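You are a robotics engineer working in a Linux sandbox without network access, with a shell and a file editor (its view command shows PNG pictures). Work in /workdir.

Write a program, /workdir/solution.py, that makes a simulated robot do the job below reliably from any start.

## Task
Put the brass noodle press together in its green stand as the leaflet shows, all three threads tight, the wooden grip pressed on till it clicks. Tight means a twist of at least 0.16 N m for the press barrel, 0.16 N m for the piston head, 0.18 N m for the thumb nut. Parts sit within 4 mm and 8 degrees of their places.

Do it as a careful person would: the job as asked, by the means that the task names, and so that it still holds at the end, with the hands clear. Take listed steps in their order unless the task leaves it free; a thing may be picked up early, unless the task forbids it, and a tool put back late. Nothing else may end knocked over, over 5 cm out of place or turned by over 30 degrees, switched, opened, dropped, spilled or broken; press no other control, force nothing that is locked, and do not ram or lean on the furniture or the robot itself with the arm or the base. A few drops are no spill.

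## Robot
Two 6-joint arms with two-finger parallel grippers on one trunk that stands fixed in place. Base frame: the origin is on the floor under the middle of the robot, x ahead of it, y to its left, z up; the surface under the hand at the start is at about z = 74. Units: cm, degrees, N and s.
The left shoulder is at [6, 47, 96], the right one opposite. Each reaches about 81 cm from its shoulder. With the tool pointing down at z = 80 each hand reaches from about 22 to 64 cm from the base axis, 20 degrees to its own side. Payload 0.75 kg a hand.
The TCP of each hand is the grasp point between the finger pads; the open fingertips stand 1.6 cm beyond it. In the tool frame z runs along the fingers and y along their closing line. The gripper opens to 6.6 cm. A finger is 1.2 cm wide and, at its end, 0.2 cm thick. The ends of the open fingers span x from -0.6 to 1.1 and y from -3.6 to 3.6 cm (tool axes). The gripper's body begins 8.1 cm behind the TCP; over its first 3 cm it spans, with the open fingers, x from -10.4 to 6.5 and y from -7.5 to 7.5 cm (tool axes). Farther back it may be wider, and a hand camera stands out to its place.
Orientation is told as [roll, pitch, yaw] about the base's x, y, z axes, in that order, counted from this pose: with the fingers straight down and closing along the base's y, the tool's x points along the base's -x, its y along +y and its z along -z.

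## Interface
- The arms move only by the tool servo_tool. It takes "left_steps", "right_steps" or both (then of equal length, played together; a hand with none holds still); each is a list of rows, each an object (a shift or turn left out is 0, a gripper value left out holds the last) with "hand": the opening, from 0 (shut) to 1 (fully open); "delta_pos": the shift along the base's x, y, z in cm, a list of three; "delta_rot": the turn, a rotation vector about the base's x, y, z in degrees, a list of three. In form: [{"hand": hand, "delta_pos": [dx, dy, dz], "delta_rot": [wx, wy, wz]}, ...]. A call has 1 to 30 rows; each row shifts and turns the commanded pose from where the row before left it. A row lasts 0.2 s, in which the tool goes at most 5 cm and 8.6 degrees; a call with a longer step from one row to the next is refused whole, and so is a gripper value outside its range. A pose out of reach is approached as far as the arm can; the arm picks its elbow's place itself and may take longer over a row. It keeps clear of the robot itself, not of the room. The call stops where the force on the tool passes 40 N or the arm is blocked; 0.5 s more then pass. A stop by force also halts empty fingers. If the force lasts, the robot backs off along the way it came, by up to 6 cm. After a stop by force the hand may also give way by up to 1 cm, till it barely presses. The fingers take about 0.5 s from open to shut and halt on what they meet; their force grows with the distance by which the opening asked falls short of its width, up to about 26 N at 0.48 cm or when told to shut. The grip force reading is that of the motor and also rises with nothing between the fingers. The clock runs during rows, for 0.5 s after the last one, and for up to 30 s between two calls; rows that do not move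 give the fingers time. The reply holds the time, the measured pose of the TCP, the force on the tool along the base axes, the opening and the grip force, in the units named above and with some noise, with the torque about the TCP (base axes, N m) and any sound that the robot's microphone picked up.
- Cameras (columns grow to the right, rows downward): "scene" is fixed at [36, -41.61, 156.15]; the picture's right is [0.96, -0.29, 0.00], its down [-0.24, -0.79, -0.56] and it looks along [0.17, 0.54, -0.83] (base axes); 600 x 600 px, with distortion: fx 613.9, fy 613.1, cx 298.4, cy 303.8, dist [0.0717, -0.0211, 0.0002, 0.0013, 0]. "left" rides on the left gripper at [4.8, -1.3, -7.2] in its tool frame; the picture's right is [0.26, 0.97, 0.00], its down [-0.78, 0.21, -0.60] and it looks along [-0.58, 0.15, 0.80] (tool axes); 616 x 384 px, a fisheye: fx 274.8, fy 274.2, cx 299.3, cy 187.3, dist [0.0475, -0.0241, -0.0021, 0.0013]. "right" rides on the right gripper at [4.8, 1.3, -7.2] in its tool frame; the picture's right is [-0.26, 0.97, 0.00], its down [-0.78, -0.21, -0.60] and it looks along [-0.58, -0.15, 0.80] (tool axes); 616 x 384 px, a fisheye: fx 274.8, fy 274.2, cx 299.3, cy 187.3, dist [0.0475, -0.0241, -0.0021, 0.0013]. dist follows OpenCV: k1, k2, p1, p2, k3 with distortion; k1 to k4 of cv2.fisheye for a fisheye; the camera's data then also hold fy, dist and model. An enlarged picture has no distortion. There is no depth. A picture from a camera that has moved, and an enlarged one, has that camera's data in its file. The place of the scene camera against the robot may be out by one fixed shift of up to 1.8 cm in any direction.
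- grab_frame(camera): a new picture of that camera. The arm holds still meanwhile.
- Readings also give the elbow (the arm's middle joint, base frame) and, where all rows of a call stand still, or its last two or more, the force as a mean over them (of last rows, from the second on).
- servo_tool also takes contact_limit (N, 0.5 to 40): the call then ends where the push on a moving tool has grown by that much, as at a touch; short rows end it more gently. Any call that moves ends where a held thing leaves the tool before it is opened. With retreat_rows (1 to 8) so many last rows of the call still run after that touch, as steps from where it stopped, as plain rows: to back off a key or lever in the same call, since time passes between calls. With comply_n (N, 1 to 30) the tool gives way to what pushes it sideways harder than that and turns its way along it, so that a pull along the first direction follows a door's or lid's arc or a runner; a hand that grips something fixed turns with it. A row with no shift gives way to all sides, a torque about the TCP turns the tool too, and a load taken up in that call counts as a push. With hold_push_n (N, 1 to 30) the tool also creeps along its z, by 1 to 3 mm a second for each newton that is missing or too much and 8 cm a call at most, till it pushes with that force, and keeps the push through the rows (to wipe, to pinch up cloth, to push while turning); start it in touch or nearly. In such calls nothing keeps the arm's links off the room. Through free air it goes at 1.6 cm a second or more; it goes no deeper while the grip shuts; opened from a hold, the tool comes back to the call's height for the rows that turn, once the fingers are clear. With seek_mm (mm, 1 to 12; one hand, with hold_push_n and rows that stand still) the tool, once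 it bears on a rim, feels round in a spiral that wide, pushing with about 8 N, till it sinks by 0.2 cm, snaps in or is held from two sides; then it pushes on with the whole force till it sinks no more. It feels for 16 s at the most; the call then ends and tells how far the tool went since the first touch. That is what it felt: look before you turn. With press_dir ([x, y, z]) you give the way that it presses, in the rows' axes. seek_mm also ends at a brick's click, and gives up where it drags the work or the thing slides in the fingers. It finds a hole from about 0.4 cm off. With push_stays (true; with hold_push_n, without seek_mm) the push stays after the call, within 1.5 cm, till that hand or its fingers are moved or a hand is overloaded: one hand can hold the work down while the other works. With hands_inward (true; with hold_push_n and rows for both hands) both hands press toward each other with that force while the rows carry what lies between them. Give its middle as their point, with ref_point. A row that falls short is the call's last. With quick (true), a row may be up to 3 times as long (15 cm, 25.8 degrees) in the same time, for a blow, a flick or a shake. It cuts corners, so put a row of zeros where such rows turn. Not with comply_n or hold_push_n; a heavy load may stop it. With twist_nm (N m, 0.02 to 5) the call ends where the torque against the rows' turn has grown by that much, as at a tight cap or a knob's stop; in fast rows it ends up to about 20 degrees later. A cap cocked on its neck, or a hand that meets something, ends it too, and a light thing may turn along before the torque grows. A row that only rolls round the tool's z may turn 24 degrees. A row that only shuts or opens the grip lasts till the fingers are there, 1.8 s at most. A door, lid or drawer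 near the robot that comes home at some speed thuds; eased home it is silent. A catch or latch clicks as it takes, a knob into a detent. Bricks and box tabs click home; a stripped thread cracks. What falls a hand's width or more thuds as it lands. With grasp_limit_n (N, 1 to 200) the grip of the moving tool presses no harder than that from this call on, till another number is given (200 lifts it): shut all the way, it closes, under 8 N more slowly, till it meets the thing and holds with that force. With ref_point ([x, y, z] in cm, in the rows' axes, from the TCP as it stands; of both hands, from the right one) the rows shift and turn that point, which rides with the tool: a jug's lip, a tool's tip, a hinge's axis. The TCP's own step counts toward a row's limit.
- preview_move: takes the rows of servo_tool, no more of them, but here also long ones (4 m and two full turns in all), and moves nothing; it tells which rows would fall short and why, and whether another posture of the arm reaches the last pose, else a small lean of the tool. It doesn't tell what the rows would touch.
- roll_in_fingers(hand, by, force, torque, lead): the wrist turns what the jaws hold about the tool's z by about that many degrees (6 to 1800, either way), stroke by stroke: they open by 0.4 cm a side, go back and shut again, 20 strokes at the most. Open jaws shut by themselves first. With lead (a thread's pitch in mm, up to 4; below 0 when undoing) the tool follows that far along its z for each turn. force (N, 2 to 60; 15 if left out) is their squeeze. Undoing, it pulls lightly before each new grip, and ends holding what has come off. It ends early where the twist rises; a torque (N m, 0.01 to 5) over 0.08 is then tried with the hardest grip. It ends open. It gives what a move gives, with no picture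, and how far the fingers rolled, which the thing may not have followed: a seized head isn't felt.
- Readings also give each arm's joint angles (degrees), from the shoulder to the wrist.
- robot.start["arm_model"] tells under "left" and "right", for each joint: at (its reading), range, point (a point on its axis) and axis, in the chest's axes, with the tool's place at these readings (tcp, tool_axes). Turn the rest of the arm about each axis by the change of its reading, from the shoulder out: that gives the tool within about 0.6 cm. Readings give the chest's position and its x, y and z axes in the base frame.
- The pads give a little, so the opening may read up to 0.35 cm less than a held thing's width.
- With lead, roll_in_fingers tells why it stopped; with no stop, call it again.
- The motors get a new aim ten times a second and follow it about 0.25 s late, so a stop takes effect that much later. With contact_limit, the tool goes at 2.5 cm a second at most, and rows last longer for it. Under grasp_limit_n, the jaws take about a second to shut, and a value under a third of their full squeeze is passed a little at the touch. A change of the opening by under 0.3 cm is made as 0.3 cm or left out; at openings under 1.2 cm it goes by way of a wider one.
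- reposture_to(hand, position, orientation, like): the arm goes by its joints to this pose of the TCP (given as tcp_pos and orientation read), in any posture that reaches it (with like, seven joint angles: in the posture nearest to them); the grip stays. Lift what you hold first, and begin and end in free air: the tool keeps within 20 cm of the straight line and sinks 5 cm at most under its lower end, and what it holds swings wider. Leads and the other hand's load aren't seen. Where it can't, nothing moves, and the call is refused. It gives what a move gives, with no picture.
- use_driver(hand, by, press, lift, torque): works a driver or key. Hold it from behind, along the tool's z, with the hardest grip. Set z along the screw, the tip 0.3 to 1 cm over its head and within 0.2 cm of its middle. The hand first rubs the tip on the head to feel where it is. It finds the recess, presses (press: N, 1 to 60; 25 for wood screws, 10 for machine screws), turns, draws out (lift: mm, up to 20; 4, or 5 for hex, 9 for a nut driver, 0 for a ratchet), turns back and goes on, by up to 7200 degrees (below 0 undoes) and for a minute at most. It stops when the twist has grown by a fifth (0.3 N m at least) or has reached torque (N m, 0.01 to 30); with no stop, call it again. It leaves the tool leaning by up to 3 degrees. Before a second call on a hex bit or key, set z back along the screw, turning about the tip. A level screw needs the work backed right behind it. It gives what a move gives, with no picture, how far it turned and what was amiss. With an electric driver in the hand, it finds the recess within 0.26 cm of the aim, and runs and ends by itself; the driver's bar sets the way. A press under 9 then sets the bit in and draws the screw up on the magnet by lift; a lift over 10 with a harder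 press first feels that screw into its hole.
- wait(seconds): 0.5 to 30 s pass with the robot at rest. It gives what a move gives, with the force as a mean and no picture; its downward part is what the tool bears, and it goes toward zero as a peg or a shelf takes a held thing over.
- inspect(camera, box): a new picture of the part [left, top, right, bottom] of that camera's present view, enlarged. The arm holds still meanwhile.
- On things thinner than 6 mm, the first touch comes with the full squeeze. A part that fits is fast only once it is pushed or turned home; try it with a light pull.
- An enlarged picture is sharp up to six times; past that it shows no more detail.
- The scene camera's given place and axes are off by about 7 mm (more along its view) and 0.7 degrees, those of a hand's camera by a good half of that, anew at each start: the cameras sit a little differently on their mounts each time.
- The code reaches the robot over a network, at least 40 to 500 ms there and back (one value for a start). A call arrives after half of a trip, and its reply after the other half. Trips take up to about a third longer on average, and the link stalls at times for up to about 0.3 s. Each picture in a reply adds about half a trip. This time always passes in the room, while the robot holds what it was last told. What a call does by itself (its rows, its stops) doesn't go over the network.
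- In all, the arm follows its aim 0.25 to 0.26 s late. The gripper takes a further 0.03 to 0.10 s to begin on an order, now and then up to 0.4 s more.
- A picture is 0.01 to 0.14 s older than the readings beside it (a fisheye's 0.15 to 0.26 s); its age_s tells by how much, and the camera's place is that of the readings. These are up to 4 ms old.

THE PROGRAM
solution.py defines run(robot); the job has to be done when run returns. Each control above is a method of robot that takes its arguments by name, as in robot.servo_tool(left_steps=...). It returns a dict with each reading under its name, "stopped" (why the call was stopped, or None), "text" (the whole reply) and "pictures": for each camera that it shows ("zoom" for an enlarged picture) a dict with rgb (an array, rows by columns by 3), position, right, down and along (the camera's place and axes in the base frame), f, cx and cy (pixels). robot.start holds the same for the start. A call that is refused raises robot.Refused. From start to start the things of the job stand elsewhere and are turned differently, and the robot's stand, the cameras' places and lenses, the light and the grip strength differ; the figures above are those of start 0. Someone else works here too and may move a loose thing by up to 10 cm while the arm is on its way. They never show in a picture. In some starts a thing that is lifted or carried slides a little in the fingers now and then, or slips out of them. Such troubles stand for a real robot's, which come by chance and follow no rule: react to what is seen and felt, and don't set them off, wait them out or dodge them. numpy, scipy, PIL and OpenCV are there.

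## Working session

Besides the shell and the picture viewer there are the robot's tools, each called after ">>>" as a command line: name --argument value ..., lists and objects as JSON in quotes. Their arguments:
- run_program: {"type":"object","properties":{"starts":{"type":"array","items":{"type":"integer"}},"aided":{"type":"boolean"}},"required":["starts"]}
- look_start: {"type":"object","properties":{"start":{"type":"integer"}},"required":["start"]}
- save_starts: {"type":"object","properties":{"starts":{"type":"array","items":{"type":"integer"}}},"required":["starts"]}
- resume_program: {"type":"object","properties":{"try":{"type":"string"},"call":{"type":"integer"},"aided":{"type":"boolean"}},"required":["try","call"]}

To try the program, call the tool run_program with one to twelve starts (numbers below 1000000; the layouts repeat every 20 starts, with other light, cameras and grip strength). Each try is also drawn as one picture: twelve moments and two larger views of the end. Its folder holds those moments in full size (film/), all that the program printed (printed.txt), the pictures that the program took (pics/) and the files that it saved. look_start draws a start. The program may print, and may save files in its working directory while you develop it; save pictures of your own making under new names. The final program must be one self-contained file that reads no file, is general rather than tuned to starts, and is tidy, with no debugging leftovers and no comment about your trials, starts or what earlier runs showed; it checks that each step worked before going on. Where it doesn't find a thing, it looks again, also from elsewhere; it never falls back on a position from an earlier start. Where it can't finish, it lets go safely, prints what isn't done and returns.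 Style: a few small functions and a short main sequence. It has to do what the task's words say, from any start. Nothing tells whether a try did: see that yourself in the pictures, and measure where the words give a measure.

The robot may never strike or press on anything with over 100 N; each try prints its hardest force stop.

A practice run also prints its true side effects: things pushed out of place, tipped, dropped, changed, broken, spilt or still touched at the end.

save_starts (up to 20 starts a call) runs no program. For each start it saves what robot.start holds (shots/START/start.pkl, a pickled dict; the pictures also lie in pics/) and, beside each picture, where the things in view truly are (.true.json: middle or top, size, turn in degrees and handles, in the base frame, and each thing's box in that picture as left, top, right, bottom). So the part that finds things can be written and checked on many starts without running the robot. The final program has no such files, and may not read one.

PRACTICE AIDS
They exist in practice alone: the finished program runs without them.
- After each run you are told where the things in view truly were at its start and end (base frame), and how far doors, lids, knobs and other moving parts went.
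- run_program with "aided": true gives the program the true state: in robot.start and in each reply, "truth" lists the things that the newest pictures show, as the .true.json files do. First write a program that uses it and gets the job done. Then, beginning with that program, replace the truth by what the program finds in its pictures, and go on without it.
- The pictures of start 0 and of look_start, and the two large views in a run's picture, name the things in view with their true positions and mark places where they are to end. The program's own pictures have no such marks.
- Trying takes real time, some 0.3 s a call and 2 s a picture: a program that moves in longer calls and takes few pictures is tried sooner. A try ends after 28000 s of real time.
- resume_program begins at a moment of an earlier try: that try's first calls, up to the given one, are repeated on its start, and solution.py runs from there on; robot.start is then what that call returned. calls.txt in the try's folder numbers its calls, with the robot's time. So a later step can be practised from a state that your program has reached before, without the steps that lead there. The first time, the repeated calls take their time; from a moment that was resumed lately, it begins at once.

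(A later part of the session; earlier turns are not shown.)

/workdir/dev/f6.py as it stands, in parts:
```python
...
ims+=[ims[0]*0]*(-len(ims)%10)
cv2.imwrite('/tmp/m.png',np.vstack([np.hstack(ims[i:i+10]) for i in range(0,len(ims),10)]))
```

View /tmp/ends.png

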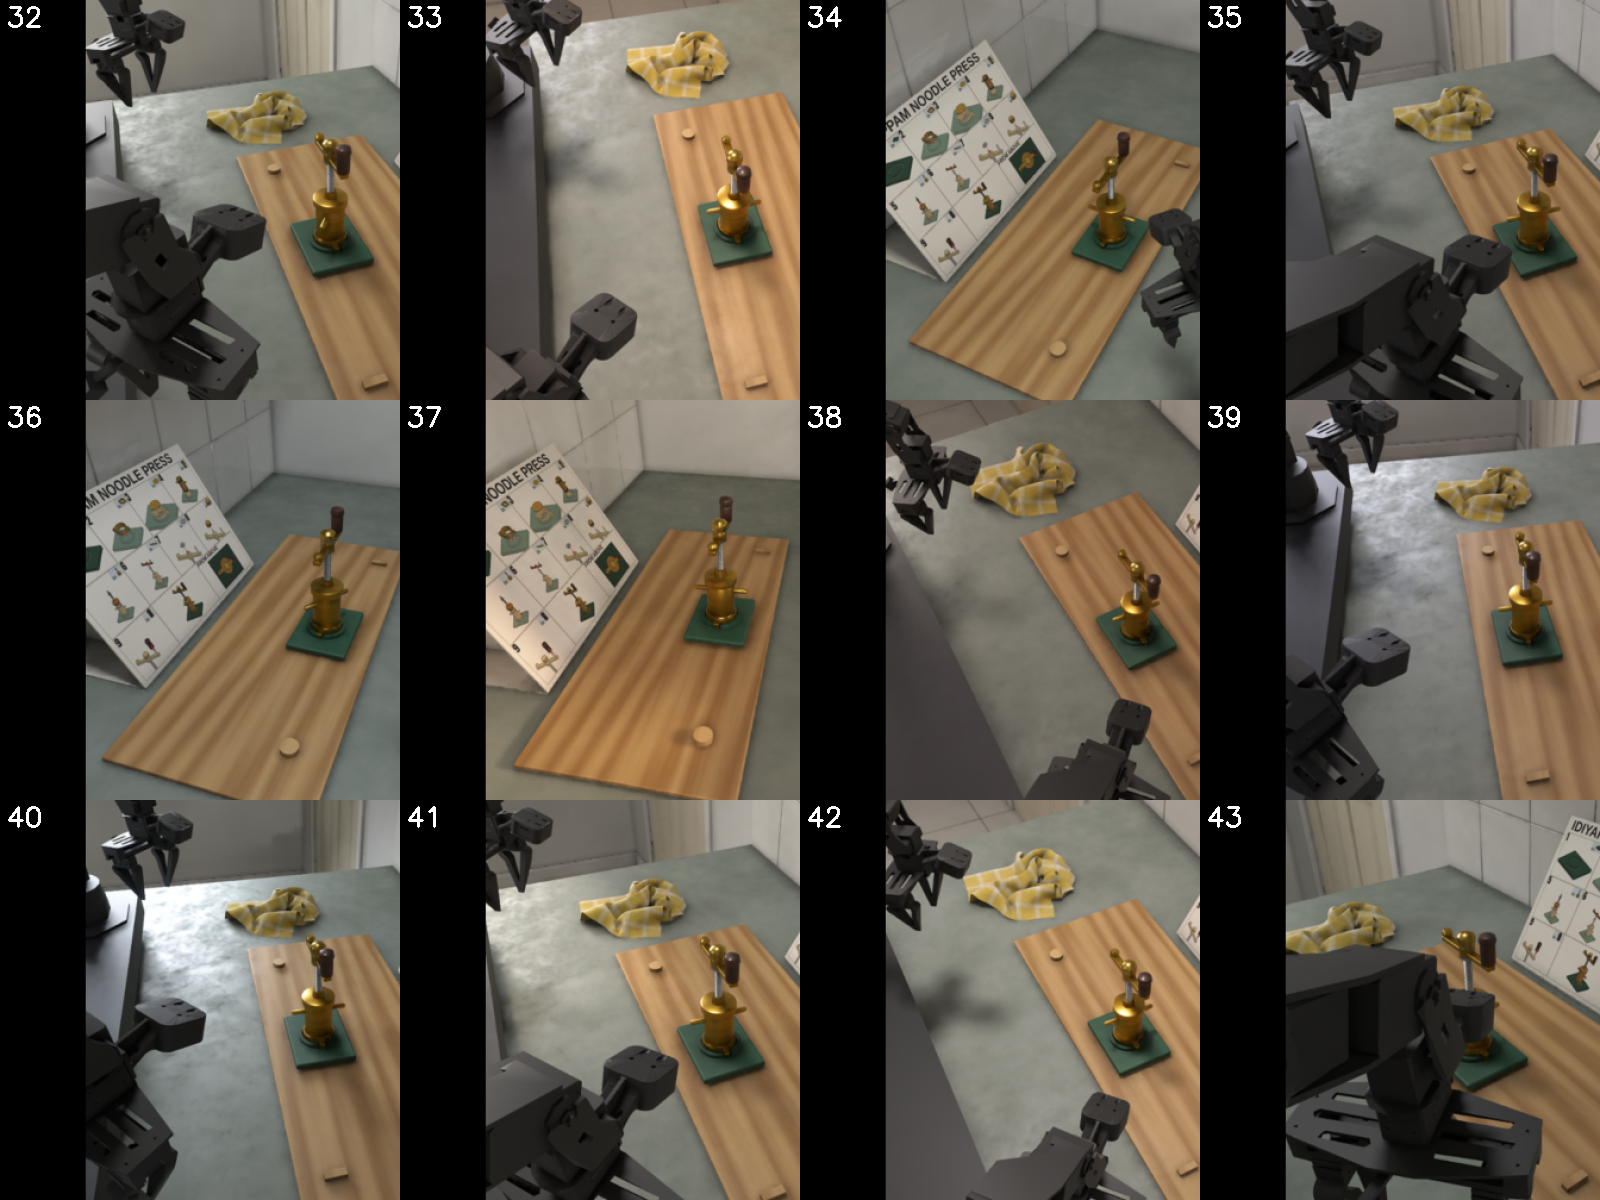

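View /workdir/runs/051_start37/film.png

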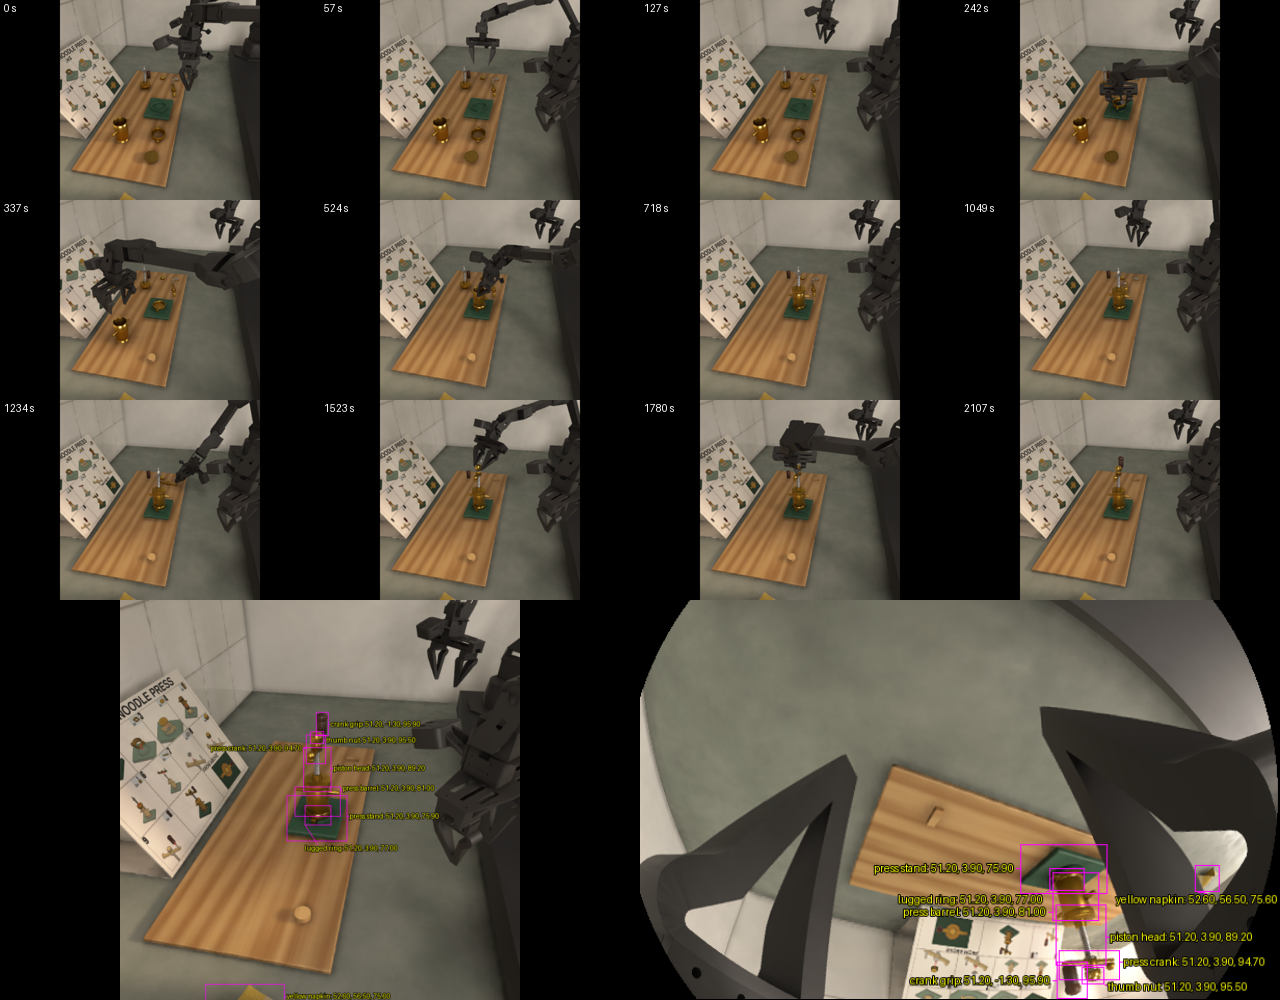

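View /workdir/runs/051_start39/film.png

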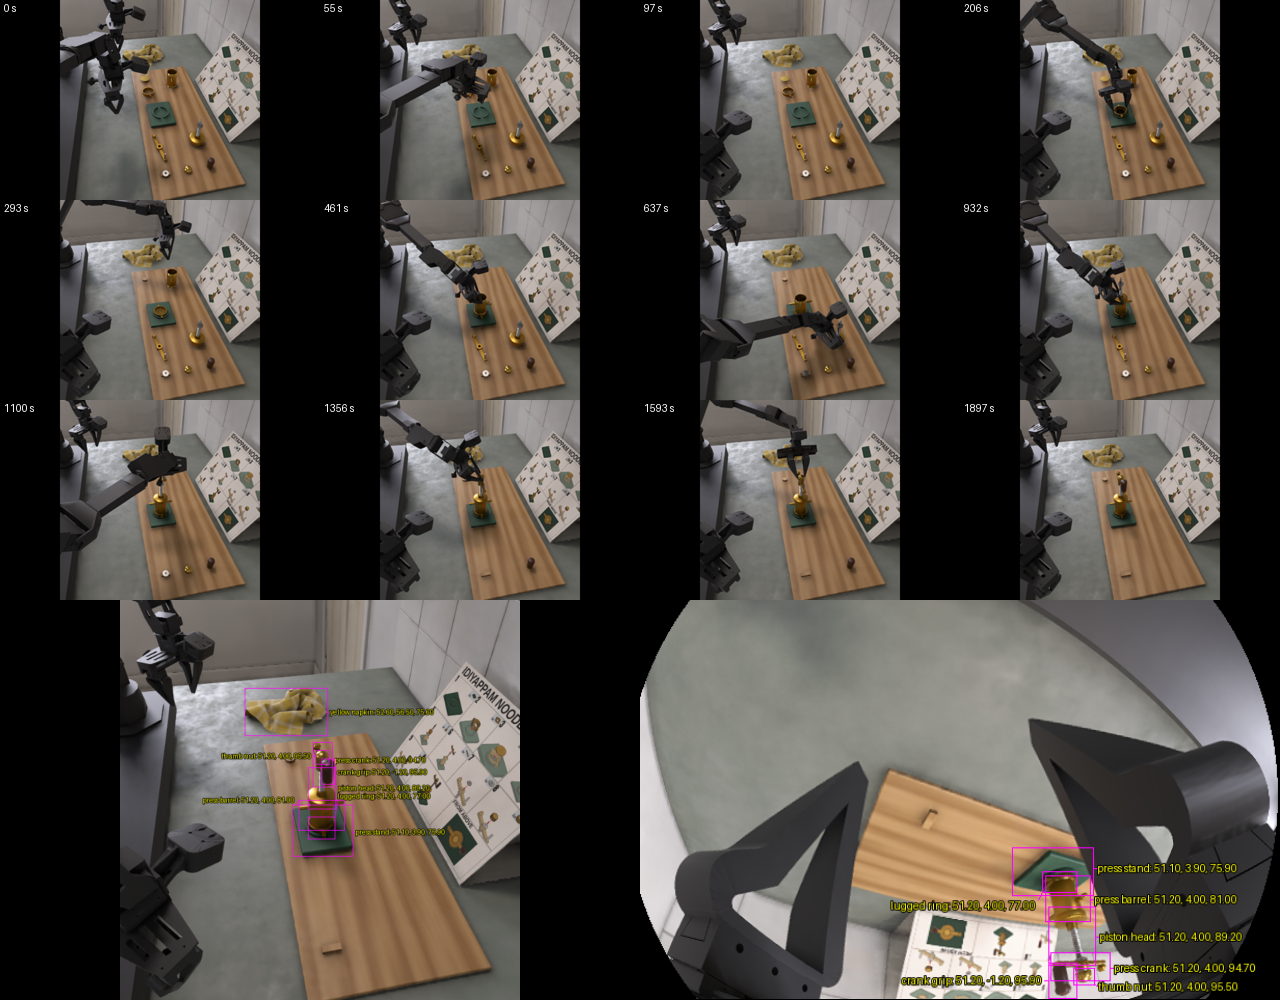

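```bash
cd /workdir && python - <<'E'
import cv2, numpy as np, glob
for s in (34,37,39,40,43):
    fs=sorted(glob.glob(f'runs/051_start{s}/pics/*.png'))
    ims=[]
    for f in fs:
        im=cv2.imread(f); m=max(im.shape[:2]); im=np.pad(im,((0,m-im.shape[0]),(0,m-im.shape[1]),(0,0)))
        c=cv2.resize(im,(130,130),interpolation=cv2.INTER_AREA); t=f.split('/')[-1][:3]
        cv2.putText(c,t,(2,14),0,.45,(0,0,0),3); cv2.putText(c,t,(2,14),0,.45,(255,255,255),1); ims.append(c)
    ims+=[ims[0]*0]*(-len(ims)%14)
    cv2.imwrite(f'/tmp/p{s}.png',np.vstack([np.hstack(ims[i:i+14]) for i in range(0,len(ims),14)]))
E
```

```text
(no output)
```

View /tmp/p37.png

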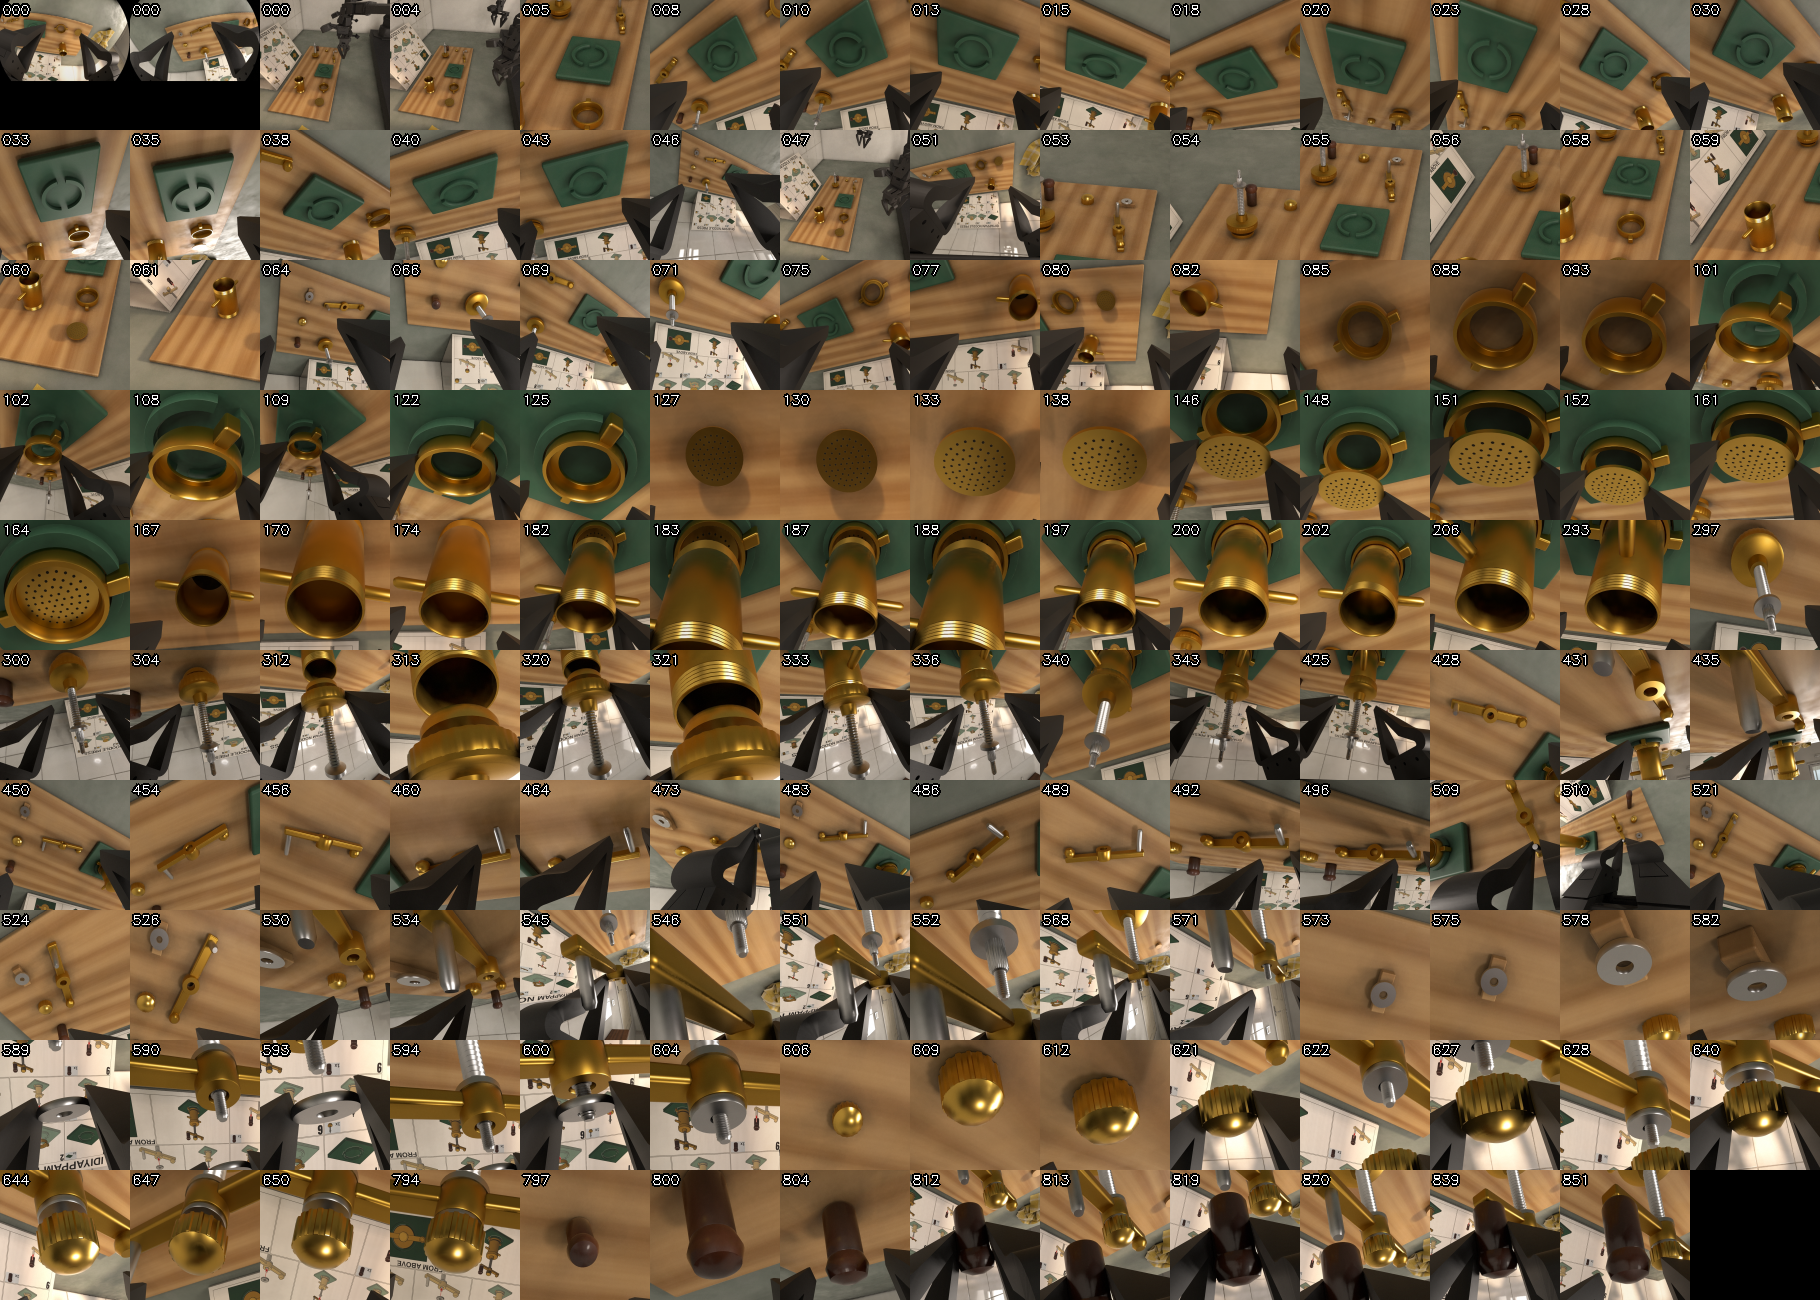

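View /tmp/p39.png

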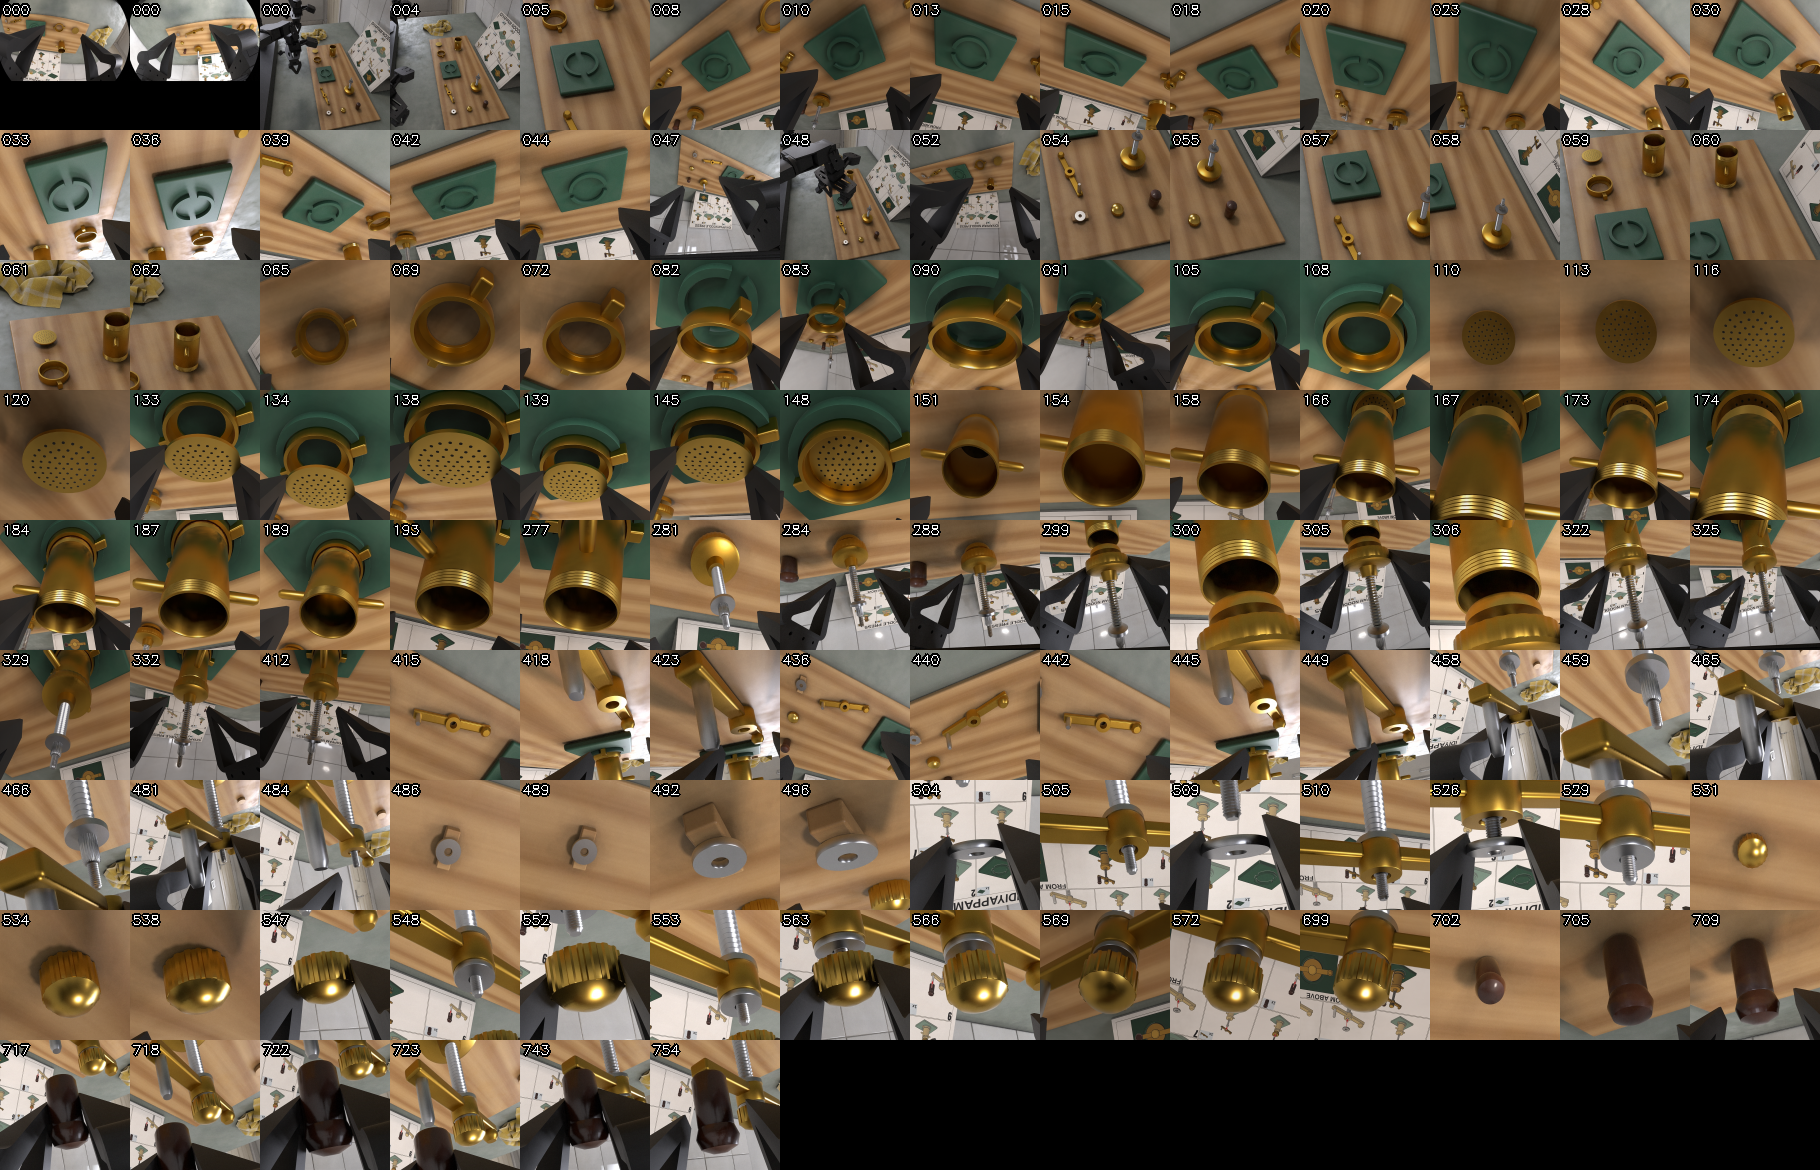

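```bash
cd /workdir && python - <<'E'
import cv2, numpy as np, glob
rows=[]
for s,sl in ((34,slice(26,40)),(40,slice(-36,-22)),(43,slice(-20,-6))):
    fs=sorted(glob.glob(f'runs/051_start{s}/pics/*.png'))[sl]
    ims=[]
    for f in fs:
        im=cv2.imread(f); m=max(im.shape[:2]); im=np.pad(im,((0,m-im.shape[0]),(0,m-im.shape[1]),(0,0)))
        c=cv2.resize(im,(200,200),interpolation=cv2.INTER_AREA); t=f'{s}:'+f.split('/')[-1][:3]
        cv2.putText(c,t,(2,14),0,.45,(0,0,0),3); cv2.putText(c,t,(2,14),0,.45,(255,255,255),1); ims.append(c)
    rows+=[np.hstack(ims[:7]),np.hstack(ims[7:])]
cv2.imwrite('/tmp/m.png',np.vstack(rows))
E
md5sum solution.py runs/051_start32/solution.py
```

```text
5b09890b0eb2f4af3686b193722e28d1  solution.py
5b09890b0eb2f4af3686b193722e28d1  runs/051_start32/solution.py
```

View /tmp/m.png

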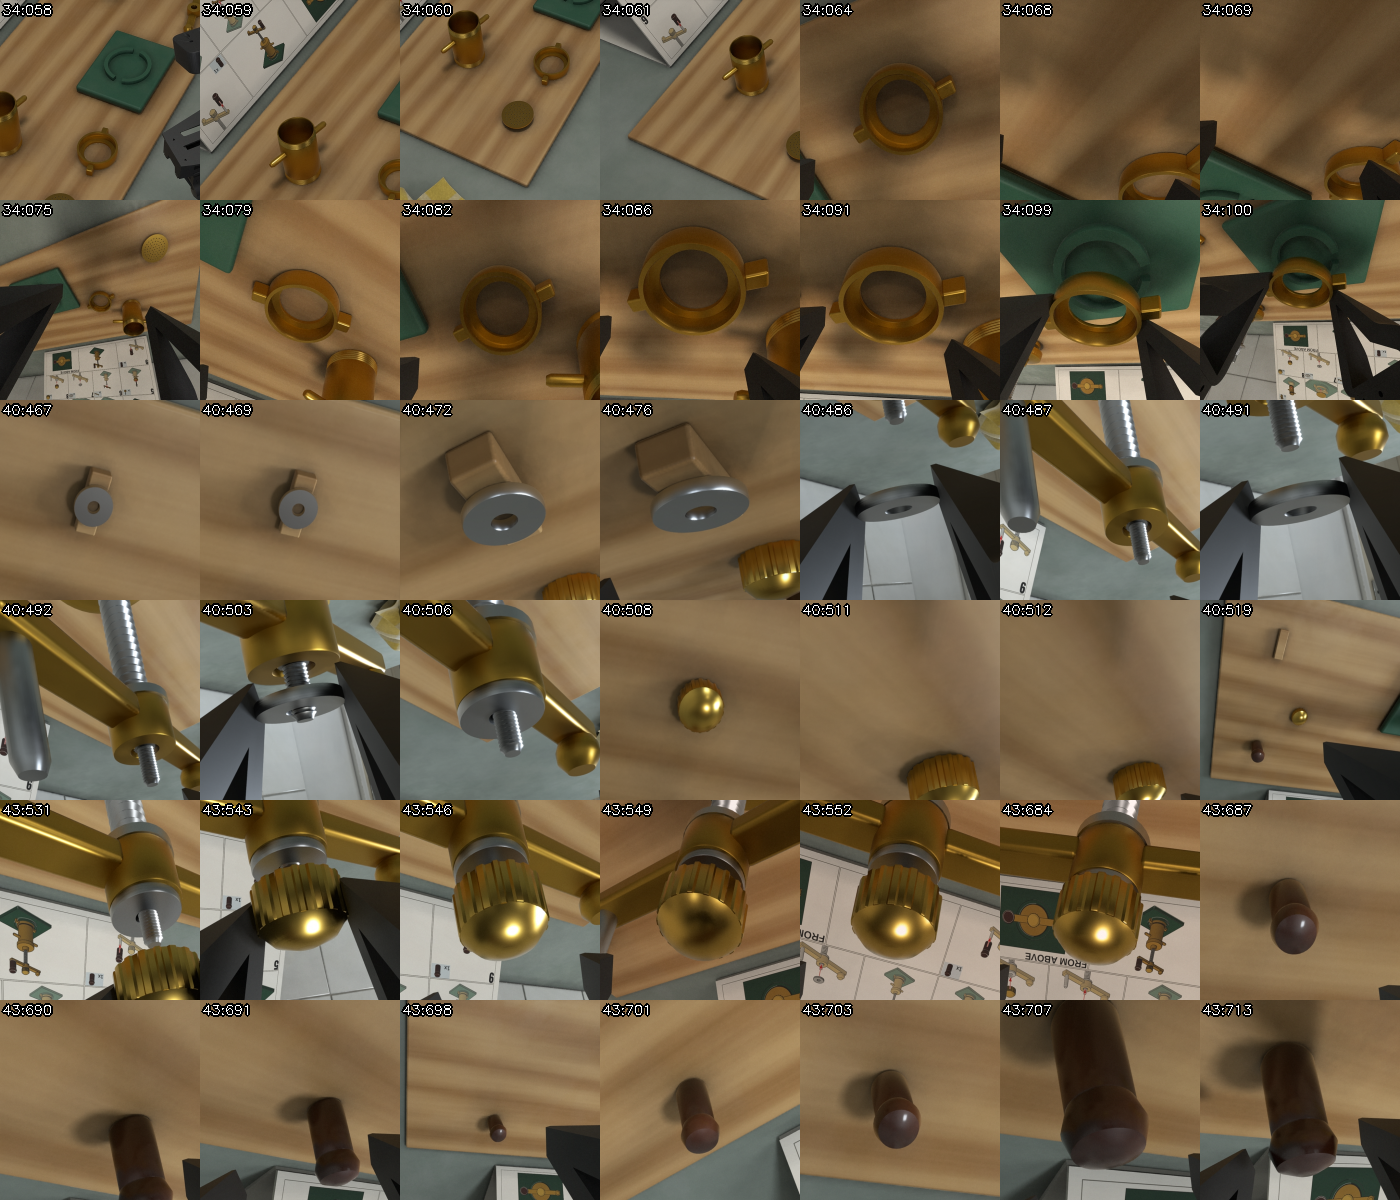

